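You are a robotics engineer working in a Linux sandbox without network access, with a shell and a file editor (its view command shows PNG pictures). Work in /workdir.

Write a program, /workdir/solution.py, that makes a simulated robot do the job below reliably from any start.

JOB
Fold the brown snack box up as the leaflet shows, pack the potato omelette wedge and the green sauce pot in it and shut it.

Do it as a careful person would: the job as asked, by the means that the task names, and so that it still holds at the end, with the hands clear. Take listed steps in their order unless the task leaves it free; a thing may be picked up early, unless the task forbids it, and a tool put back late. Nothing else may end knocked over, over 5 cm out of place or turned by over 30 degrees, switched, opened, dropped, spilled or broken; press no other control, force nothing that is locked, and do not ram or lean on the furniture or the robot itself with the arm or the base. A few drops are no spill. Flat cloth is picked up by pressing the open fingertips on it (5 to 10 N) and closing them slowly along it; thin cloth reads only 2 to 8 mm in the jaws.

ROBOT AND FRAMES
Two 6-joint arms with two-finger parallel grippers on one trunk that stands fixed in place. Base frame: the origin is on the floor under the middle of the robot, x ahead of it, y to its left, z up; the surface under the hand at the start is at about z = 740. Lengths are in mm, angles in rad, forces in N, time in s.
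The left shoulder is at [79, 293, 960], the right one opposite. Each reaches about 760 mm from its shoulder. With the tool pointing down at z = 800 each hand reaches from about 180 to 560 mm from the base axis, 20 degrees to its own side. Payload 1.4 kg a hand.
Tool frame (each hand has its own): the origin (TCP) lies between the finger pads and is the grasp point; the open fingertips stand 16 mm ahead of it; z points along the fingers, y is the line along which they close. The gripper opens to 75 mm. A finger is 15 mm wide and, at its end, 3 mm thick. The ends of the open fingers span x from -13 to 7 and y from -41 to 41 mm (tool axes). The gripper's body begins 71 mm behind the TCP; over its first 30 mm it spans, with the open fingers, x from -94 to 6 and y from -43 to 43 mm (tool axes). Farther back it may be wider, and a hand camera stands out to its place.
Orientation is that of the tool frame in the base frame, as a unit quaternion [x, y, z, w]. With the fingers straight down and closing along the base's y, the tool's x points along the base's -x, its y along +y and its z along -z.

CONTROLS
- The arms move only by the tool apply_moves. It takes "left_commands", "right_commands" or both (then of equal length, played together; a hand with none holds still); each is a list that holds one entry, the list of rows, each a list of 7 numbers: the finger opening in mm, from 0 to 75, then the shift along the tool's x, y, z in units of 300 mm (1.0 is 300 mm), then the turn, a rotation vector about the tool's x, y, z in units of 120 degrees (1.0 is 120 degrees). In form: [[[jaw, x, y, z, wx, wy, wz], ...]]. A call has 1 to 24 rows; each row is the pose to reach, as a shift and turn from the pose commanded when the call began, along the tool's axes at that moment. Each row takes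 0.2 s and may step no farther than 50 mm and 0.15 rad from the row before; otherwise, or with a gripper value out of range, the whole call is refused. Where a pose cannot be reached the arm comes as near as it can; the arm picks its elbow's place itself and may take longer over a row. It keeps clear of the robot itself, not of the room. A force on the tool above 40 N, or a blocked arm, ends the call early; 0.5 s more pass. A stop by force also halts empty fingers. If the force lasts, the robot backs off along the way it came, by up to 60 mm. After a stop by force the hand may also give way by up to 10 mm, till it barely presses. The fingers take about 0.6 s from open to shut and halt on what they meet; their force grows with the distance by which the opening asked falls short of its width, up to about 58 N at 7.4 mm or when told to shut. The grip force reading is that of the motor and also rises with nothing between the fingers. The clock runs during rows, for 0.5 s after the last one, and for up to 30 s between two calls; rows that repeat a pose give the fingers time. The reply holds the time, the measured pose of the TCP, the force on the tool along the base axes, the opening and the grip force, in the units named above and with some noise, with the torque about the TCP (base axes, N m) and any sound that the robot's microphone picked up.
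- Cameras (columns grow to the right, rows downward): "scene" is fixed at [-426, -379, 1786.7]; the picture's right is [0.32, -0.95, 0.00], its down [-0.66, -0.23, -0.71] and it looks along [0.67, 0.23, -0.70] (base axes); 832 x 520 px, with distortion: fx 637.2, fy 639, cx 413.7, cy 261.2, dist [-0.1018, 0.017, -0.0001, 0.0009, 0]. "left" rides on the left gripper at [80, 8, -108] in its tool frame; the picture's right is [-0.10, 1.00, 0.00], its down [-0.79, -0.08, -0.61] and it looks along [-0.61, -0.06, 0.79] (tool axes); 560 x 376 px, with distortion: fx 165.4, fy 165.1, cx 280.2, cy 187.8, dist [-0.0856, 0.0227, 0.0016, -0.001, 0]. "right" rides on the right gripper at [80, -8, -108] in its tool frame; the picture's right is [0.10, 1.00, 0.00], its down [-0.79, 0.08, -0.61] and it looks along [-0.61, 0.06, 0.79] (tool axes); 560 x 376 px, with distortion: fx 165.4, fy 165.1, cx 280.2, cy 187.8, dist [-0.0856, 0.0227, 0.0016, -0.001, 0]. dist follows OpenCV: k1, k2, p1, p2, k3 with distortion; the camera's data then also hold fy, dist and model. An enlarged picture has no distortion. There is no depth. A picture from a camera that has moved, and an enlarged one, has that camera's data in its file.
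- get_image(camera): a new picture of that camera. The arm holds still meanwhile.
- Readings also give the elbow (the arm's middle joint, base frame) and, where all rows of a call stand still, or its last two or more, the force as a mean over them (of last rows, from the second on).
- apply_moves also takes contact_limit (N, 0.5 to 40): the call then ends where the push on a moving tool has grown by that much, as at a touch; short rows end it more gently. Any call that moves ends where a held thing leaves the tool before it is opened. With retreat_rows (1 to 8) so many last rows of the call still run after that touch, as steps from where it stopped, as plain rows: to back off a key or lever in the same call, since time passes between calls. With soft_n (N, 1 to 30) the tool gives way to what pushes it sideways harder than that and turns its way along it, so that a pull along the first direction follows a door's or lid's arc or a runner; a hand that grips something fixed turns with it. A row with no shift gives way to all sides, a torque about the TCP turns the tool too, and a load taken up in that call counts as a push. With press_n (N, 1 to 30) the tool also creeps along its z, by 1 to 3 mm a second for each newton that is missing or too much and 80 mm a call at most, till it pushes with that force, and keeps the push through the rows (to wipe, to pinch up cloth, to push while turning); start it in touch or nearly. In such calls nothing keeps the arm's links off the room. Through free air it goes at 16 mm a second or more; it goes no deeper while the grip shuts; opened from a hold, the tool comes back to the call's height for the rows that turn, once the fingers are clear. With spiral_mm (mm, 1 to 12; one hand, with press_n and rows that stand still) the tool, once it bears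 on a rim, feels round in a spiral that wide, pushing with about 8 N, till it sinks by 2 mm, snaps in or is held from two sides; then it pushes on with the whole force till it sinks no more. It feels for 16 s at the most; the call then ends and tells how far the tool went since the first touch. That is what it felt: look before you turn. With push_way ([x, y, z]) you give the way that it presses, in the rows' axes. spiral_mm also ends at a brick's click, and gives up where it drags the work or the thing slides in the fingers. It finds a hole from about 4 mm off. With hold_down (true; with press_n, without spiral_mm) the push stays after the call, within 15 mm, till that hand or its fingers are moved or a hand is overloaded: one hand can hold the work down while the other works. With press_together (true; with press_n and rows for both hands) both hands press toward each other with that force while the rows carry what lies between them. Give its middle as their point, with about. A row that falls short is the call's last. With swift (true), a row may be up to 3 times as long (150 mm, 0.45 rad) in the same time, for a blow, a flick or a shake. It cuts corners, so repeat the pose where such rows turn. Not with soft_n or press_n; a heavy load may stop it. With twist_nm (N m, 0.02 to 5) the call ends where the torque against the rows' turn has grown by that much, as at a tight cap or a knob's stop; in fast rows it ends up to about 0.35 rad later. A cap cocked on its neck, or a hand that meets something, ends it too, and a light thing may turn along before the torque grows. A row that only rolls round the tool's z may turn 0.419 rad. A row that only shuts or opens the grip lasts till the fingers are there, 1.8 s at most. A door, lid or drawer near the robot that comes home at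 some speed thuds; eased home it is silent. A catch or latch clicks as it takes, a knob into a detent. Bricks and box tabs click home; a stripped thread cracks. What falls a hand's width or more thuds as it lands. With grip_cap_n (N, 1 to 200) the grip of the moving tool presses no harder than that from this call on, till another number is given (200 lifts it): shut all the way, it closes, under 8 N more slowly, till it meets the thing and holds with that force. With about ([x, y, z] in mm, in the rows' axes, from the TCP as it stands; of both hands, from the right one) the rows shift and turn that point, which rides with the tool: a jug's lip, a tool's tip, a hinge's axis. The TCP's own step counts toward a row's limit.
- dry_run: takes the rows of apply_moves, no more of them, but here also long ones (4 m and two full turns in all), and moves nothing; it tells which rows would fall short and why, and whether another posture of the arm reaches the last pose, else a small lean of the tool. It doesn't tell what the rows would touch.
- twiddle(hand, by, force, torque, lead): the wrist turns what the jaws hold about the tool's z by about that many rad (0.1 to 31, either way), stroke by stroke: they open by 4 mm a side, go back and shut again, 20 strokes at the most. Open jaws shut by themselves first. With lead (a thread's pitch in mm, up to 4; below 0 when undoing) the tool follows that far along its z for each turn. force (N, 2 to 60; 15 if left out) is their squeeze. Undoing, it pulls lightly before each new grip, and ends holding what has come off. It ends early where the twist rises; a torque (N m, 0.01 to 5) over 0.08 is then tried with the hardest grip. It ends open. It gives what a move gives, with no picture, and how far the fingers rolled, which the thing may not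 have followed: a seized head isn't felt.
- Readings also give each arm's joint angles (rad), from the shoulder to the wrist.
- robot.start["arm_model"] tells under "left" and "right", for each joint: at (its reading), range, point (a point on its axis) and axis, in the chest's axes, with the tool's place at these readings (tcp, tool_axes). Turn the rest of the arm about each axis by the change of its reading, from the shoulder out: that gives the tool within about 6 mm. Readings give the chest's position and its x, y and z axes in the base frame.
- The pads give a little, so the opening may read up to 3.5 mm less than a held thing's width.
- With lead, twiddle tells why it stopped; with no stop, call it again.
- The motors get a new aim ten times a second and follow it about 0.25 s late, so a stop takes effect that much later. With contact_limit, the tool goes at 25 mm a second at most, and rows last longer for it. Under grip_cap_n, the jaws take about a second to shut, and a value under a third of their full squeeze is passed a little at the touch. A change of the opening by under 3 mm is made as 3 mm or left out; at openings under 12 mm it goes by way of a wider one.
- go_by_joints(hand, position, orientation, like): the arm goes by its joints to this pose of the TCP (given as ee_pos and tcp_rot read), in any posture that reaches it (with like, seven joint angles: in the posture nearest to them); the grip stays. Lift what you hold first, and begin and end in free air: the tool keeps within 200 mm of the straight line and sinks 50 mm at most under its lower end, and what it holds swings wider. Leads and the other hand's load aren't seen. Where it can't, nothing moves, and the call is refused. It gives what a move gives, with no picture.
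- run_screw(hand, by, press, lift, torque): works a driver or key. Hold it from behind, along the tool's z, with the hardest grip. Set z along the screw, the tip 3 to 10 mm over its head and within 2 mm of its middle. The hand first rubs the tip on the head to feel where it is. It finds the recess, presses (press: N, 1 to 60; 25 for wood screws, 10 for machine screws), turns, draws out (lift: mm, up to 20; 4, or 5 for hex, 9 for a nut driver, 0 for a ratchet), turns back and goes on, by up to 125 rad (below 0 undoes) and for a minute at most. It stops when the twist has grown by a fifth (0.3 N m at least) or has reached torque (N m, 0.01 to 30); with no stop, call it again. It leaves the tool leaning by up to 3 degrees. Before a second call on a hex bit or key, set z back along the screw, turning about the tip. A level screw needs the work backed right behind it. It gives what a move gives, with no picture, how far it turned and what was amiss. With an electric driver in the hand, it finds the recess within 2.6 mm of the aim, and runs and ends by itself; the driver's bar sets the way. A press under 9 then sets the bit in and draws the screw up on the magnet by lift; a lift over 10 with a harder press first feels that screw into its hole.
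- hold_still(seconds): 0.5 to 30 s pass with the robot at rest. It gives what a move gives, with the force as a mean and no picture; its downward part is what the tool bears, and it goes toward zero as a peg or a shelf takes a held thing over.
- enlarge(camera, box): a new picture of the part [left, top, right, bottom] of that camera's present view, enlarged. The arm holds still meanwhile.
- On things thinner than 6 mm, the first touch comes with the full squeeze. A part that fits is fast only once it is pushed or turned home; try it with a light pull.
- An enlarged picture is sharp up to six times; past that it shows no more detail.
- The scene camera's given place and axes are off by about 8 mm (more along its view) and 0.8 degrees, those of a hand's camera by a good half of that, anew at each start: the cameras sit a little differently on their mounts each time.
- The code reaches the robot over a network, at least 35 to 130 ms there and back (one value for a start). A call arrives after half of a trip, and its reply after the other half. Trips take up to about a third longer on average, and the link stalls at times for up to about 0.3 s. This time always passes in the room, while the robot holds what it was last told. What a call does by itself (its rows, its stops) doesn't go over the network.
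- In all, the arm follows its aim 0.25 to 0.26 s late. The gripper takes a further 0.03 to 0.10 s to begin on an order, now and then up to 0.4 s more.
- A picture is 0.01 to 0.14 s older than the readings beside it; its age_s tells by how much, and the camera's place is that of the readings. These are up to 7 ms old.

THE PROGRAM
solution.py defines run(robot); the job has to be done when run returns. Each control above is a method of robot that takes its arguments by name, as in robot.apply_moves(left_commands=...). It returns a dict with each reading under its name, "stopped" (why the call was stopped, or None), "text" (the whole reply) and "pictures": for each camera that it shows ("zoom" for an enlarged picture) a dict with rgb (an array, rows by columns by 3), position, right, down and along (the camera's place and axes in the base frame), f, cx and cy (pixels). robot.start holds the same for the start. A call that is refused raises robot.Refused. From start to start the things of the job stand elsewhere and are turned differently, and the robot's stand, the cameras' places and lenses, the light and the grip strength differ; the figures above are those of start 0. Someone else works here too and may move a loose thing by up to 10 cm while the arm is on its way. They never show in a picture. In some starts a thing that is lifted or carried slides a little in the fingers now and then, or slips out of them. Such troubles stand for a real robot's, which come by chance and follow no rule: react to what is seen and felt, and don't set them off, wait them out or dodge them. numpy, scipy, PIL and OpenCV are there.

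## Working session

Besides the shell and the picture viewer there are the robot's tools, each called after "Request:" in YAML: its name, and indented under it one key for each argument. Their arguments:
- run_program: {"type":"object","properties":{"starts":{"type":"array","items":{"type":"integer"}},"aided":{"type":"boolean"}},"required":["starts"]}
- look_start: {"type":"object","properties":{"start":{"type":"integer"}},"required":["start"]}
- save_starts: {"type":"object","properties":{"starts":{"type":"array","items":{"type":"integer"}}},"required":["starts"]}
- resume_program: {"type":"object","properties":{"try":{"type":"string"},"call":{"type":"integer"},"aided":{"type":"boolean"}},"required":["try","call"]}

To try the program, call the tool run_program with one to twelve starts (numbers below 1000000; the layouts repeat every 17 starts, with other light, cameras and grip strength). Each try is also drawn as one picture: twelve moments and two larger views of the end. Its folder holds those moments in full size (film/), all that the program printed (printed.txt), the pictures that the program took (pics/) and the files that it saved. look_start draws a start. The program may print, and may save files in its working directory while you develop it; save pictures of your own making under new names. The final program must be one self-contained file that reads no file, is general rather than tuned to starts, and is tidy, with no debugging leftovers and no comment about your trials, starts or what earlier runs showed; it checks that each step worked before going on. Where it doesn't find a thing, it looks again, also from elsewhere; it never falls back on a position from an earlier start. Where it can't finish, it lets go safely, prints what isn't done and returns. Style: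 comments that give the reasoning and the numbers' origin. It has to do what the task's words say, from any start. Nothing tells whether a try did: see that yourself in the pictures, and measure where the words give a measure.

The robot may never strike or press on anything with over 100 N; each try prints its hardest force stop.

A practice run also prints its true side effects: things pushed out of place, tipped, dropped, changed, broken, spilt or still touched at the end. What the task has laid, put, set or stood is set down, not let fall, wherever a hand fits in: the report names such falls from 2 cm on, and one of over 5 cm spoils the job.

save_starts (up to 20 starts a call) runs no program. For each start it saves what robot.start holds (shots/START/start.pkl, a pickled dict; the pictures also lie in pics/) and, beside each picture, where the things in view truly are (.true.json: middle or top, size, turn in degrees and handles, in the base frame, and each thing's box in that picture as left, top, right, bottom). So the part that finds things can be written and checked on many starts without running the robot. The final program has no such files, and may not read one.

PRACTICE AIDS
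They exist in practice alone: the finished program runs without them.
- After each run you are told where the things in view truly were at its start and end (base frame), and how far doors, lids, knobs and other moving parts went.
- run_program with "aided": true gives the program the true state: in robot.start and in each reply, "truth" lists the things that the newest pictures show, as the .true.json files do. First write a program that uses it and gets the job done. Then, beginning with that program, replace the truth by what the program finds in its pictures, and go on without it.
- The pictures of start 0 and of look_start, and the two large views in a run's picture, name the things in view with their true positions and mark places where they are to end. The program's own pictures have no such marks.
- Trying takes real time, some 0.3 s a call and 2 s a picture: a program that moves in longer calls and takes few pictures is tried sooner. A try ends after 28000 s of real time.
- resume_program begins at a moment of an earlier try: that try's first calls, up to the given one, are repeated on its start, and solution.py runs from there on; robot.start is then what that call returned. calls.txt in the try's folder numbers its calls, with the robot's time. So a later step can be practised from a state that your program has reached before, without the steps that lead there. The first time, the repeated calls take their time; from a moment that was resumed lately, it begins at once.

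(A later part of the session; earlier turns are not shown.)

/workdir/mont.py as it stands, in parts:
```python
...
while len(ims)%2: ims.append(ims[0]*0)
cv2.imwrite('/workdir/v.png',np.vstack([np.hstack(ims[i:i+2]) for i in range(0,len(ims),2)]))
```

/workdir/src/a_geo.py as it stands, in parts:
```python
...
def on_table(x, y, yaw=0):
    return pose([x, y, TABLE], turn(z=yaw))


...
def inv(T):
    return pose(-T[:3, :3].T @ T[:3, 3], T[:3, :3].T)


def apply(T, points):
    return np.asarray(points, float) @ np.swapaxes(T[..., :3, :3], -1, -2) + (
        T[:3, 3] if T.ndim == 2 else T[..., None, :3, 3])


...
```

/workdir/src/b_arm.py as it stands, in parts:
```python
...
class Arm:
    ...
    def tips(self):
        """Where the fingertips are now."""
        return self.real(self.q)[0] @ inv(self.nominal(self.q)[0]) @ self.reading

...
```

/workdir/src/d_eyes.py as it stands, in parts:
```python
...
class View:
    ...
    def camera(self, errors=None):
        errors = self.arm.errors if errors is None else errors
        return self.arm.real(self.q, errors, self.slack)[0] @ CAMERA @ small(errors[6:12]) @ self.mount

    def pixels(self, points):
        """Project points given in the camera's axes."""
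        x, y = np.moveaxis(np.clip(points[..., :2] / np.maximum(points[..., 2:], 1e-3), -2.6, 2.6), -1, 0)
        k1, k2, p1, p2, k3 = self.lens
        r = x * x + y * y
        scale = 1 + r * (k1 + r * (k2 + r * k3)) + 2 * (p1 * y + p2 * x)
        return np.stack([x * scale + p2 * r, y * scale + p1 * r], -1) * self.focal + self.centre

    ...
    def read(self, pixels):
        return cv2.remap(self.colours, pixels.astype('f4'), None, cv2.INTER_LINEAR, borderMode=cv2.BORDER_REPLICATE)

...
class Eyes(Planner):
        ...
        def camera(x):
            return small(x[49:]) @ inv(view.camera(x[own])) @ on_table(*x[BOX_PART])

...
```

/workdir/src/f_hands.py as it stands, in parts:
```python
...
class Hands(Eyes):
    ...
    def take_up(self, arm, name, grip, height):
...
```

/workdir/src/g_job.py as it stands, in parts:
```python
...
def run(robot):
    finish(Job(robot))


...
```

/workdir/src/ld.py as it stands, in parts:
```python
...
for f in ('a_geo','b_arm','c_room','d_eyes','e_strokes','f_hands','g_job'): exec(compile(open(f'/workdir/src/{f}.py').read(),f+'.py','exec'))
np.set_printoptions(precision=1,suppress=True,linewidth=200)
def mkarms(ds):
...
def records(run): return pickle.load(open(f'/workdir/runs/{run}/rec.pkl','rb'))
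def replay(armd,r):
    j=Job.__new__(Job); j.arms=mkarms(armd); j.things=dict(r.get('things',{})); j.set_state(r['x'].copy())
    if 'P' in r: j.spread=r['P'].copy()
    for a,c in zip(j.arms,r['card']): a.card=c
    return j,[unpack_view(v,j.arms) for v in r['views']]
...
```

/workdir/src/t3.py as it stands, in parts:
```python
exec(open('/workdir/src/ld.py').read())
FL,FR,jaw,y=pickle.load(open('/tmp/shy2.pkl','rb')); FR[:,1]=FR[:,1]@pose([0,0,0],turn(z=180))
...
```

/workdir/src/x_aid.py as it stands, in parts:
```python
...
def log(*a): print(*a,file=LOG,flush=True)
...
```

```bash
cd /workdir/src; cat > vt.py <<'E'
# python vt.py run n... : pictures of thing records, zoomed on the thing
exec(open('/workdir/src/ld.py').read())
ims=[]
for spec in sys.argv[1:]:
  run,*ns=spec.split(','); armd,R=records(run)
  for n in ns:
    for r in R:
      if r['n']==int(n) and 'thing' in r and r['views']:
        j,V=replay(armd,r); v=V[0]; im=cv2.resize(v.rgb[...,::-1],None,fx=3,fy=3,interpolation=cv2.INTER_CUBIC)
        c=(v.pixels(apply(inv(v.camera()),np.array([r['args'][0]],float)))[0]*3).astype(int); x0=int(np.clip(c[0]-260,0,1680-520)); y0=int(np.clip(c[1]-170,0,1128-400))
        o=im[y0:y0+400,x0:x0+520].copy(); cv2.putText(o,f'{run[-2:]}:{n} {r["r"]:.2f}',(4,20),0,.7,(0,255,255),2); ims.append(o)
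while len(ims)%3: ims.append(ims[0]*0)
cv2.imwrite('/workdir/v.png',np.vstack([np.hstack(ims[i:i+3]) for i in range(0,len(ims),3)]))
E
cd /workdir; grep -B7 -A1 "take_up.*jaw 0" runs/063_start53/log.txt | sed 's/  */ /g; s/\. / /g; s/\.]/]/g; s/\[ /[/g' | cut -c1-130; for r in runs/063_start*; do echo $r $(grep -E "^ +[0-9]+ wedge" $r/log.txt | awk '{printf "%s:%s ",$1,$3}'); done
```

```text
 409 pot 0.73 [458.4 -108.4 0 ] (array([460., -105., 754]), 27)
== 409 t1033 pack wedge | wall+=92 wall-=88 ear+=90 ear-=91 front=94 top=88 inner=92 back=90 lid=-28 flap=95 | true wall+=90 wall-
 413 wedge 0.84 [590.5 281.5 180 ] (array([598., 287., 752]), -180)
 414 take_up l [-143 382 41] err [-3 -0 -1] jaw 73 | [494 -120 -31 t0]
 415 wedge 0.85 [590.5 281.5 180 ] (array([598., 287., 752]), -180)
 416 take_up l [-143 382 8] err [-3 0 -0] jaw 73 | [494 -120 -31 t0]
 417 take_up l [-143 382 8] err [-3 1 -0] jaw 53 | [494 -120 -31 t0]
 418 take_up l [-143 381 6] err [-3 -0 -2] jaw 0 | [494 -120 -31 t0]
 RECOVER
runs/063_start51 20:0.58 62:0.51 419:0.85 421:0.86 442:0.58 444:0.88 447:0.87 465:0.57 467:0.85 469:0.35 487:0.57 489:0.85 491:0.37 509:0.57 511:0.85 513:0.38 531:0.56 533:0.85 535:0.37 553:0.57 555:0.84 557:0.31 575:0.57
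runs/063_start53 20:0.58 60:0.57 126:0.78 128:0.76 413:0.84 415:0.85 436:0.66 438:0.85 440:0.82 455:0.66
runs/063_start54 20:0.60 59:0.62 109:0.72 111:0.82 350:0.88 352:0.88 365:0.76
runs/063_start55 20:0.61 60:0.61
runs/063_start56 20:0.63 62:0.62 337:0.87 339:0.81 353:0.68
runs/063_start57 20:0.63 62:0.56 350:0.76 353:0.76 372:0.56 374:0.80 376:0.82 390:0.70
runs/063_start58 20:0.63 63:0.63 367:0.88 369:0.82 383:0.67
runs/063_start61 20:0.46 61:0.45 350:0.81 352:0.84 366:0.69
runs/063_start63 20:0.66 62:0.63 373:0.85 375:0.81 389:0.84 391:0.86 405:0.71
runs/063_start67 20:0.57 59:0.53 61:0.85 63:0.86 366:0.86 368:0.84 381:0.74
```

```bash
cd /workdir/src; python vt.py 063_start51,419,421,444,467,469 063_start53,413,415,438,440; grep -A25 "^ *418 take_up" ../runs/063_start53/log.txt | grep wedge | cut -c1-100;  grep -E "^ +44[0-9] " ../runs/063_start53/log.txt | sed 's/  */ /g; s/\. / /g' | cut -c1-100 | head -5; for r in ../runs/063_start*; do echo ${r: -2} $(grep -A30 "== .*pack wedge" $r/log.txt | grep -E "take_up|set_down" | sed 's/.*jaw \([0-9]*\).*/\1/' | paste -sd' '); done
```

```text
  436 wedge 0.66 [ 608.  264. -147.] (array([615., 278., 752.]), -148)
== 436 t1081 pack wedge | wall+=92 wall-=88 ear+=90 ear-=91 front=94 top=88 inner=92 back=90 lid=-28
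  438 wedge 0.85 [ 609.5  268.5 -150. ] (array([615., 278., 752.]), -148)
  440 wedge 0.82 [ 609.5  268.5 -150. ] (array([615., 278., 752.]), -148)
  455 wedge 0.66 [ 520.1 -127.7 -177. ] (array([ 529., -123.,  754.]), 179)
 440 wedge 0.82 [ 609.5 268.5 -150 ] (array([615., 278., 752.]), -148)
 441 take_up l [-114 380 5.] err [-2 0 -2.] jaw 75 | [494 -120 -31 t0]
 442 take_up l [-113 379 5.] err [-1 -0 -3.] jaw 53 | [494 -120 -31 t0]
 443 take_up l [-113 379 5.] err [-1 -0 -3.] jaw 44 | [494 -120 -31 t0]
 444 take_up l [-115 374 16.] err [-3 -5 -8.] jaw 44 | [494 -120 -31 t0]
51 73 73 53 0 75 75 75 75 75
53 73 73 53 0 75 75 53 44 44 44 44 44
54 73 73 53 45 45 45 45 45
55
56 73 73 53 44 44 44 44 44
57 75 75 53 44 44 44 44 45
58 73 73 53 44 44 44 44 44
61 73 73 53 45 45 45 45 45
63 73 73 53 44 44 44 44 44 73 73 53 45 45 45 45 45
67 73 73 53 44 44 44 44 44
```

View /workdir/v.png

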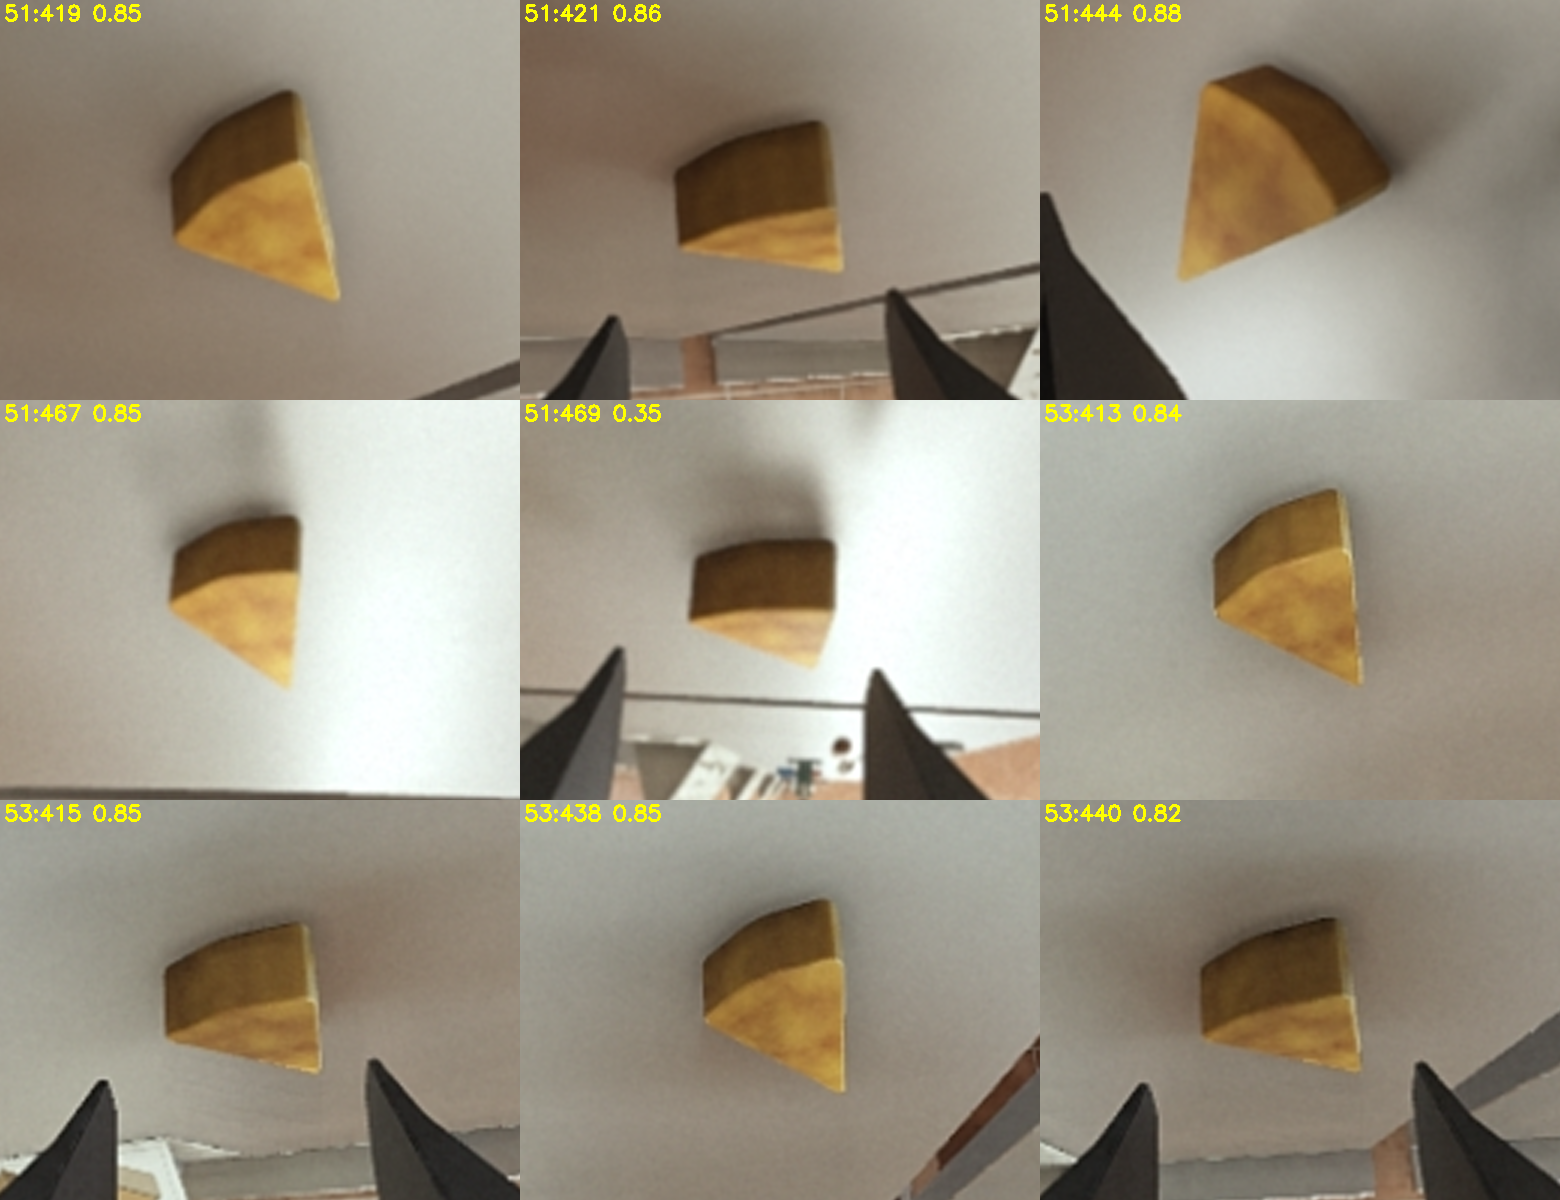

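```bash
cd /workdir/src; cat > gr.py <<'E'
exec(open('/workdir/src/ld.py').read())
import re
for run in sys.argv[1:]:
  armd,R=records(run); L=open(f'/workdir/runs/{run}/log.txt').read(); R=[r for r in R if r.get('thing')=='wedge' and r['views']]
  for r in R:
    m=re.search(rf"{r['n']} wedge [\d.]+ \[(.*?)\].*\n.*take_up.*\n.*take_up.*err (\[.*?\]) jaw 53.*\n.*take_up.*jaw (\d+)",L)
    if not m: continue
    j,V=replay(armd,r); v=V[0]; T=v.camera(); W=on_table(*map(float,m[1].split())); P=inv(W)@v.tips() if hasattr(v,'tips') else None
    D=inv(W)@T; ax=D[:3,:3]@np.array([[-.1*v.arm.side,1,0],[-.79,-.08*v.arm.side,-.61],[-.61,-.06*v.arm.side,.79]])
    print(run[-2:],r['n'],v.arm.name[0],'z',ax[:,2].round(2),'x',ax[:,0].round(1),'ybear',round(math.degrees(math.atan2(ax[1,1],ax[0,1]))),'lean',round(math.degrees(math.acos(-ax[2,2]))),'err',m[2],'jaw',m[3])
E
sed -i 's/np.set_printoptions(precision=1/np.set_printoptions(precision=2/' ld.py; python gr.py $(cd ../runs; ls -d 063_start*); grep -n "FOOTPRINT = " -B2 -A4 a_geo.py c_room.py | head -12; grep -n "def wedge_gauge" -A14 d_eyes.py
```

```text
51 421 l z [-0.69  0.34 -0.64] x [ 0.6 -0.3 -0.8] ybear -116 lean 50 err [-1. -2. -1.] jaw 0
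53 415 l z [-0.61  0.31 -0.72] x [ 0.7 -0.3 -0.7] ybear -116 lean 44 err [-3.  1. -0.] jaw 0
53 440 l z [-0.61  0.31 -0.73] x [ 0.7 -0.3 -0.7] ybear -116 lean 44 err [-1. -0. -3.] jaw 44
54 352 l z [-0.44  0.15 -0.88] x [ 0.8 -0.3 -0.5] ybear -109 lean 28 err [-3.  1. -3.] jaw 45
56 339 r z [-0.68  0.34 -0.65] x [ 0.6 -0.3 -0.8] ybear -116 lean 50 err [1. 1. 3.] jaw 44
57 376 l z [ 0.66  0.22 -0.72] x [-0.7 -0.2 -0.7] ybear 109 lean 44 err [3. 1. 4.] jaw 44
58 369 l z [ 0.65  0.23 -0.72] x [-0.7 -0.2 -0.7] ybear 109 lean 44 err [-1.  0. -2.] jaw 44
61 352 l z [ 0.62 -0.3  -0.72] x [-0.7  0.3 -0.7] ybear 64 lean 44 err [-1.  1. -2.] jaw 45
63 375 l z [-0.56  0.15 -0.81] x [ 0.8 -0.2 -0.6] ybear -106 lean 36 err [-3.  2. -1.] jaw 44
63 391 l z [-0.44  0.15 -0.88] x [ 0.8 -0.3 -0.5] ybear -109 lean 28 err [-1. -1. -2.] jaw 45
67 63 l z [ 0.24  0.08 -0.97] x [-0.9 -0.3 -0.3] ybear 109 lean 15 err [-1.  0. -1.] jaw 45
67 368 l z [ 0.44  0.17 -0.88] x [-0.8 -0.3 -0.5] ybear 112 lean 28 err [-0.  1. -1.] jaw 44
a_geo.py-158-# radius 75 and 38 degrees whose origin is its centre of weight, 47 from the point.
a_geo.py-159-HEIGHT = {'pot': 25, 'wedge': 24}
a_geo.py:160:FOOTPRINT = {
a_geo.py-161-    'pot': np.array([(27 * cosd(a), 27 * sind(a), 0) for a in range(0, 360, 20)]),
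a_geo.py-162-    'wedge': np.array([(-47, 0, 0)] + [(75 * cosd(a) - 47, 75 * sind(a), 0) for a in (-19, -9, 0, 9, 19)]),
a_geo.py-163-}
a_geo.py-164-
356:    def wedge_gauge(self, view, points):
357-        """The wedge's top is told by its brightness. In shade it is as dark as its sides; there a point counts if both
358-        ends of the upright through it have the wedge's colour, unless the box is behind, whose shaded card has it too.
359-        """
360-        lit, seen = by_colour(like_lit_wedge)(view, points)
361-        shaded = np.min([by_colour(like_wedge)(view, points - z * UP)[0] for z in (0, HEIGHT['wedge'] - 3)], 0)
362-        eye, local = (inv(self.box) @ view.camera())[:3, 3], apply(inv(self.box), points).reshape(-1, 3)
363-        hits = panel_hits(panel_frames(self.angles), eye, local).min(0).reshape(lit.shape)
364-        return np.where(np.isinf(hits), np.maximum(lit, shaded), lit), seen & (hits > 1)
365-
366-    def find_thing(self, name, views, middle, reach, base=0):
367-        """Look for the pot by its green label or for the wedge; base is the height that it stands on."""
368-        gauge, yaws, size = (by_colour(like_pot), [0], .8) if name == 'pot' else (self.wedge_gauge, range(0, 360, 3), .95)
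369-        cell = 4 if reach > 150 else 1.5
370-        pattern = outline_pattern([FOOTPRINT[name] * size], base + HEIGHT[name], 8, cell)
```

```bash
cd /workdir; grep -A32 "== .*lower_lid" runs/063_start58/log.txt | sed 's/  */ /g; s/\. / /g; s/\.]/]/g; s/\[ /[/g; s/ | true.*//' | cut -c1-150 | head -34; sed -n 75,242p src/c_room.py
```

```text
== 383 t924 lower_lid | wall+=91 wall-=90 ear+=89 ear-=90 front=93 top=88 inner=92 back=91 lid=-29 flap=99
 plan left room 20 cpu 0 z[-0 -0.7 -0.7]x[-0.9 -0.3 0.4] z[0.3 0.8 -0.6]x[-1 0.2 -0.2]
 385 see [] 1 161/170 [343.6 -66.4 -19.3] [354 -66 -19 t0] 
 386 lower_lid l [-1 64 50] err [-1 0 -0] jaw 0 | [354 -68 -19 t0]
 388 see [] 1 192/239 [344.3 -66.2 -19 ] [354 -68 -19 t0] 
 389 lower_lid r [-4 -96 148] err [-4 -1 -6] jaw 29 | lid=-27 flap=135 [354 -68 -19 t0]
 391 lower_lid r [-5 -11 133] err [-5 -15 -3] jaw 29 | lid=25 flap=137 [354 -68 -19 t0]
 392 lower_lid r [-14 13 186] err [1 -1 -3] jaw 29 | flap=104 [352 -68 -21 t0]
 393 lower_lid l [-1 105 67] err [-1 1 -3] jaw 0 | [352 -68 -21 t0]
 RECOVER
 397 let_go l [-128 77 85] err [-1 0 -2] jaw 0 | [352 -68 -21 t0]
 398 let_go l [-128 77 85] err [-1 0 -2] jaw 16 | [352 -68 -21 t0]
 399 withdraw l [-106 99 160] err [1 0 -1] jaw 16 | [352 -68 -21 t0]
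 414 see ['back', 'lid', 'flap'] 6 1113/1174 [341.3 -68.5 -20.8] [352 -68 -21 t0] 
 419 see ['back', 'lid', 'flap'] 2 383/470 [341.6 -68.1 -21.3] [352 -68 -21 t0] 
== 419 t999 tuck_flap | wall+=92 wall-=90 ear+=90 ear-=90 front=92 top=88 inner=92 back=90 lid=26 flap=103
 plan left room 16 cpu 0 z[0.3 0.1 -1 ]x[-1 0 -0.3]
 422 see [] 1 192/223 [340.9 -69.3 -21.2] [352 -68 -21 t0] 
 423 tuck_flap l [-1 -9 146] err [-1 4 2] jaw 25 | back=90 flap=130 [355 -63 -21 t0]
 424 tuck_flap l [-2 33 76] err [-2 1 -1] jaw 25 | back=91 lid=73 flap=142 [355 -63 -21 t0]
 425 tuck_flap l [-1 39 87] err [-1 0 -2] jaw 50 | flap=112 [355 -63 -21 t0]
 426 tuck_flap l [-12 69 118] err [-1 1 -3] jaw 50 | flap=103 [355 -63 -21 t0]
 432 see ['back', 'lid'] 2 331/510 [343.1 -66.9 -21.2] [355 -63 -21 t0] {'back': '85/91', 'lid': '81/73'} 
 432 see ['back', 'lid'] 2 404/452 [344 -63.7 -20.9] [355 -63 -21 t0] 
== 432 t1038 press_lid | wall+=92 wall-=89 ear+=90 ear-=90 front=92 top=88 inner=92 back=90 lid=74 flap=103
 plan right room 22 cpu 0 z[0 0 -1]x[-1 0 0]
 435 see [] 1 220/238 [344.8 -61.4 -21.2] [355 -63 -21 t0] 
 436 press_lid r [-2 24 99] err [-2 -1 0] jaw 0 | [355 -63 -21 t0]
 437 press_lid r [-1 29 63] err [-1 0 3] jaw 0 | lid=88 [355 -63 -21 t0]
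 438 press_lid r [-1 28 61] err [0 -0 0] jaw 0 | lid=90 [355 -63 -21 t0]
 439 let_up r [-2 27 67] err [-1 -1 -2] jaw 0 | [355 -63 -21 t0]
 440 withdraw r [-1 28 148] err [0 0 -1] jaw 0 | [355 -63 -21 t0]
 445 see ['back', 'lid'] 2 451/502 [344 -62.8 -21 ] [355 -63 -21 t0] {'lid': '84/90'} 
def merit(room):
    """Room is welcome up to 15 mm, and a lack of it weighs heavily."""
    return np.minimum(room, 15) + .02 * np.minimum(room, 60) + 4 * np.minimum(room, 0)


def apart_merit(gap):
    return .5 * np.minimum(gap, 25) + 4 * np.minimum(gap, 0)


Plan = collections.namedtuple('Plan', 'merit room arm paths tag')


class Strokes:
    """Alternative paths for one hand in the box frame, given step by step with the creases' angles at each."""

    def __init__(self, steps, jaw, states, touch=(), cost=0, tags=None):
        T = np.stack(steps, 1)
        jaw, cost = np.broadcast_to(jaw, T.shape[1]), np.broadcast_to(cost, len(T))
        keep, room = np.arange(len(T)), np.full(len(T), 99.0)
        for step, angles in enumerate(states):
            room = np.minimum(room, box_room(T[keep, step], jaw[step], angles, touch))
            good = room >= min(-6, room.max())
            keep, room = keep[good], room[good]
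        # Some strokes are tight by their nature; the roomiest of them then counts as having enough.
        room = np.maximum(room, room * 10 / np.clip(room.max(), 1, 10))
        self.T, self.jaw, self.room, self.cost = T[keep], jaw, room, cost[keep]
        self.tags = [None if tags is None else tags[i] for i in keep]


class Planner(Rig):
    """Knows where things stand, and finds ways and strokes that keep clear of them."""

    def __init__(self, robot):
        super().__init__(robot)
        self.box = None
        self.angles = dict.fromkeys(CREASES, 0.0)
        self.things = {}  # name: pose of its underside
        self.leaflet = None  # pose of the middle of its lower edge, y toward its back
        self.edge = None  # the table's near edge: inward normal and offset

    def leaflet_distance(self, points):
        """The leaflet is an A3 sheet that leans at 63 degrees on a prop 193 deep."""
        if self.leaflet is None:
            return np.full(points.shape[:-1], 999.0)
        x, y, z = np.moveaxis(apply(inv(self.leaflet), points), -1, 0)
        profile = np.maximum(np.maximum(.452 * z - .892 * y, .976 * (y - 193) + .217 * z), z - 265)
        return solid_distance(np.stack([profile, abs(x) - 210], -1))

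    def inside_edge(self, points):
        return points[..., :2] @ self.edge[0] - self.edge[1]

    def room(self, arm, T, jaw, ignore=()):
        """For each pose, the room left by the robot itself, the leaflet and the loose things."""
        X = arm_points(arm, T, jaw)
        room = (np.minimum(beam_distance(X), self.leaflet_distance(X) - 4) - ARM_RADII).min(-1) - 6
        # The robot refuses to bring fingers, gripper and wrist nearer to its trunk than this.
        P = apply(T, [[0, 0, -16], [-44, 0, -90], [-44, 0, -182]])
        room = np.minimum(room, (P[..., 0] - [206, 246, 240] + np.maximum(P[..., 2] - 950, 0)).min(-1))
        for name, place in self.things.items():
            near = (norm(T[..., :3, 3] - place[:3, 3]) < 220) & (T[..., 2, 3] < TABLE + 80)
            if name not in ignore and near.any():
                P = hand_points(FINE, T[near], np.broadcast_to(jaw, near.shape)[near])
                beyond = np.stack([footprint_distance(name, place, P), P[..., 2] - place[2, 3] - HEIGHT[name]], -1)
                room[near] = np.minimum(room[near], (solid_distance(beyond) - FINE[:, 3]).min(-1) - 3)
        return room

    def rate(self, arm, strokes, box, ignore=(), count=250):
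        """The best choices among strokes for the box at that pose: their indices, room and merit."""
        T = box @ strokes.T
        q, spare, _ = arm.posture(T)
        flips = abs(np.diff(q, axis=1)).max((1, 2), initial=0) > 2.5
        room = np.where(flips, -99, np.minimum(strokes.room, spare.min(1)))
        order = np.argsort(strokes.cost - merit(room))[:3 * count]
        T, room = T[order], room[order]
        room = np.minimum(room, self.room(arm, T, strokes.jaw, ignore).min(1))
        # Fingertips that come down to the table's height need the table under them.
        tips = hand_points(COARSE[[0, 4]], T, strokes.jaw)
        room = np.minimum(room, np.where(tips[..., 2] < TABLE + 16, self.inside_edge(tips) - 8, 99).min((1, 2)))
        score = merit(room) - strokes.cost[order]
        best = np.argsort(-score)[:count]
        return order[best], room[best], score[best]

    def plan(self, arm, box, lead, *others, ignore=(), effort=4):
        """Choose from lead for this arm and from each (strokes, steps of lead meanwhile) for the other arm."""
        index, room, score = self.rate(arm, lead, box, ignore, 10 * effort)
        X, chosen, mate = arm_points(arm, box @ lead.T[index], lead.jaw), [], self.other(arm)
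        for strokes, meanwhile in others:
            if room.max() < -25:
                return Plan(-999, room.max(), arm, None, None)
            own, own_room, own_score = self.rate(mate, strokes, box, ignore, 120 * effort // strokes.T.shape[1])
            Y = arm_points(mate, box @ strokes.T[own, 1:], strokes.jaw[1:])
            gap = np.array([between_arms(x[meanwhile, None, None], Y).min((0, 2)) for x in X])
            total = own_score + apart_merit(gap)
            pick = total.argmax(1)
            score = score + total.max(1)
            room = np.minimum(room, np.minimum(own_room[pick], gap[np.arange(len(pick)), pick]))
            chosen.append(strokes.T[own[pick]])
        best = score.argmax()
        return Plan(score[best], room[best], arm, [lead.T[index[best]]] + [T[best] for T in chosen], lead.tags[index[best]])

    def choose(self, arm, strokes):
        """The best of the strokes for one arm while the other stays where it is."""
        index, room, score = self.rate(arm, strokes, self.box)
        gap = self.from_other(arm, self.box @ strokes.T[index], strokes.jaw).min(1)
        best = np.argmax(score + apart_merit(gap))
        if min(room[best], gap[best]) < -8:
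            raise Setback(f'the {arm.name} hand has no room')
        return strokes.T[index[best]]

    def from_other(self, arm, T, jaw):
        mate = self.other(arm)
        return between_arms(arm_points(arm, T, jaw), arm_points(mate, mate.aim, mate.jaw))

    def free_room(self, arm, T, jaw):
        """For each pose, the room left by everything, with nothing to be touched."""
        room = np.minimum(self.room(arm, T, jaw), self.from_other(arm, T, jaw))
        if self.box is not None:
            room = np.minimum(room, box_room(inv(self.box) @ T, jaw, self.angles))
        return room

    def raised(self, arm, inward=0, lift=-.1, elbow=1.55, wrist=1.45):
        """A pose given by its joints that has the fingertips above the leaflet's top (z = 1005)."""
        return arm.real(np.array([inward, lift, elbow, wrist, np.pi / 2, 0]), slack=0)[0]

    def go_home(self, arm):
        if distance(arm.aim, self.raised(arm))[0] > 15:
            self.travel(arm, self.raised(arm))

    def way(self, arm, goal, jaw):
        """A way by the joints to the goal, straight if that is clear, else over and around; and its room."""
        def over(T, z, back=0):
            return shift(T, [*(arm.points[0] - T[:3, 3])[:2] * back, max(z - T[2, 3], 0)])

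        home, best = self.raised(arm), None
        detours = [[]] + [[over(arm.aim, *v), over(goal, *v)] for v in ((860,), (930,), (900, .18), (980, .18), (1030,))]
        detours += [[home]] + [[over(arm.aim, *v), home, over(goal, *v)] for v in ((900,), (950, .18), (1030,))]
        for detour in detours:
            corners = np.clip(arm.posture(np.array([arm.aim, *detour, goal]))[0], arm.low + .03, arm.high - .03)
            corners[:, 2] = np.maximum(corners[:, 2], .5)  # keeps the elbow off its straight, singular pose
            path = []
            for q0, q1 in zip(corners, corners[1:]):
                count = math.ceil(abs((q1 - q0) * [1.6, 1.6, 1.2, 1, 1, 1]).max() / .12 + 1e-6)
                path += [arm.real(q0 + (q1 - q0) * (i + 1) / count, slack=0)[0] for i in range(count)]
            path = np.array(path[:-1] + [goal])
            dip = min(arm.aim[2, 3], goal[2, 3]) - path[:, 2, 3].min()
            room = min(self.free_room(arm, path, max(jaw, arm.jaw)).min(), 25 - dip)
            if best is None or room > best[1] + 3:
                best = path, room
            if room > 12:
                break
        return best

    def travel(self, arm, goal, jaw=None, pace=1):
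        jaw = arm.jaw if jaw is None else jaw
        path, room = self.way(arm, goal, jaw)
        if room < min(-6, self.free_room(arm, arm.aim[None], arm.jaw)[0]):
            raise Setback(f'the {arm.name} hand has no clear way')
        if not arm.anchored:
            self.anchor(arm)
        self.go(arm, [(T, jaw) for T in path], step=60 * pace, twist=.2 * pace)

    def withdraw(self, arm, length=80):
        """Leave the box by the straight way that keeps clearest of it."""
        ways = unit([UP, -arm.aim[:3, 2], UP - arm.aim[:3, 2]]
                    + [[cosd(a), sind(a), rise] for a in range(0, 360, 30) for rise in (.3, 1, 2.5)])
        T = pose(arm.aim[:3, 3] + length * ways[:, None] * np.linspace(.15, 1, 6)[:, None], arm.aim[:3, :3])
        room = np.minimum(self.free_room(arm, T, arm.jaw), arm.posture(T)[1])
        self.go(arm, [T[np.argmax(merit(room).sum(1) + 6 * ways[:, 2]), -1]], hold=0)
```

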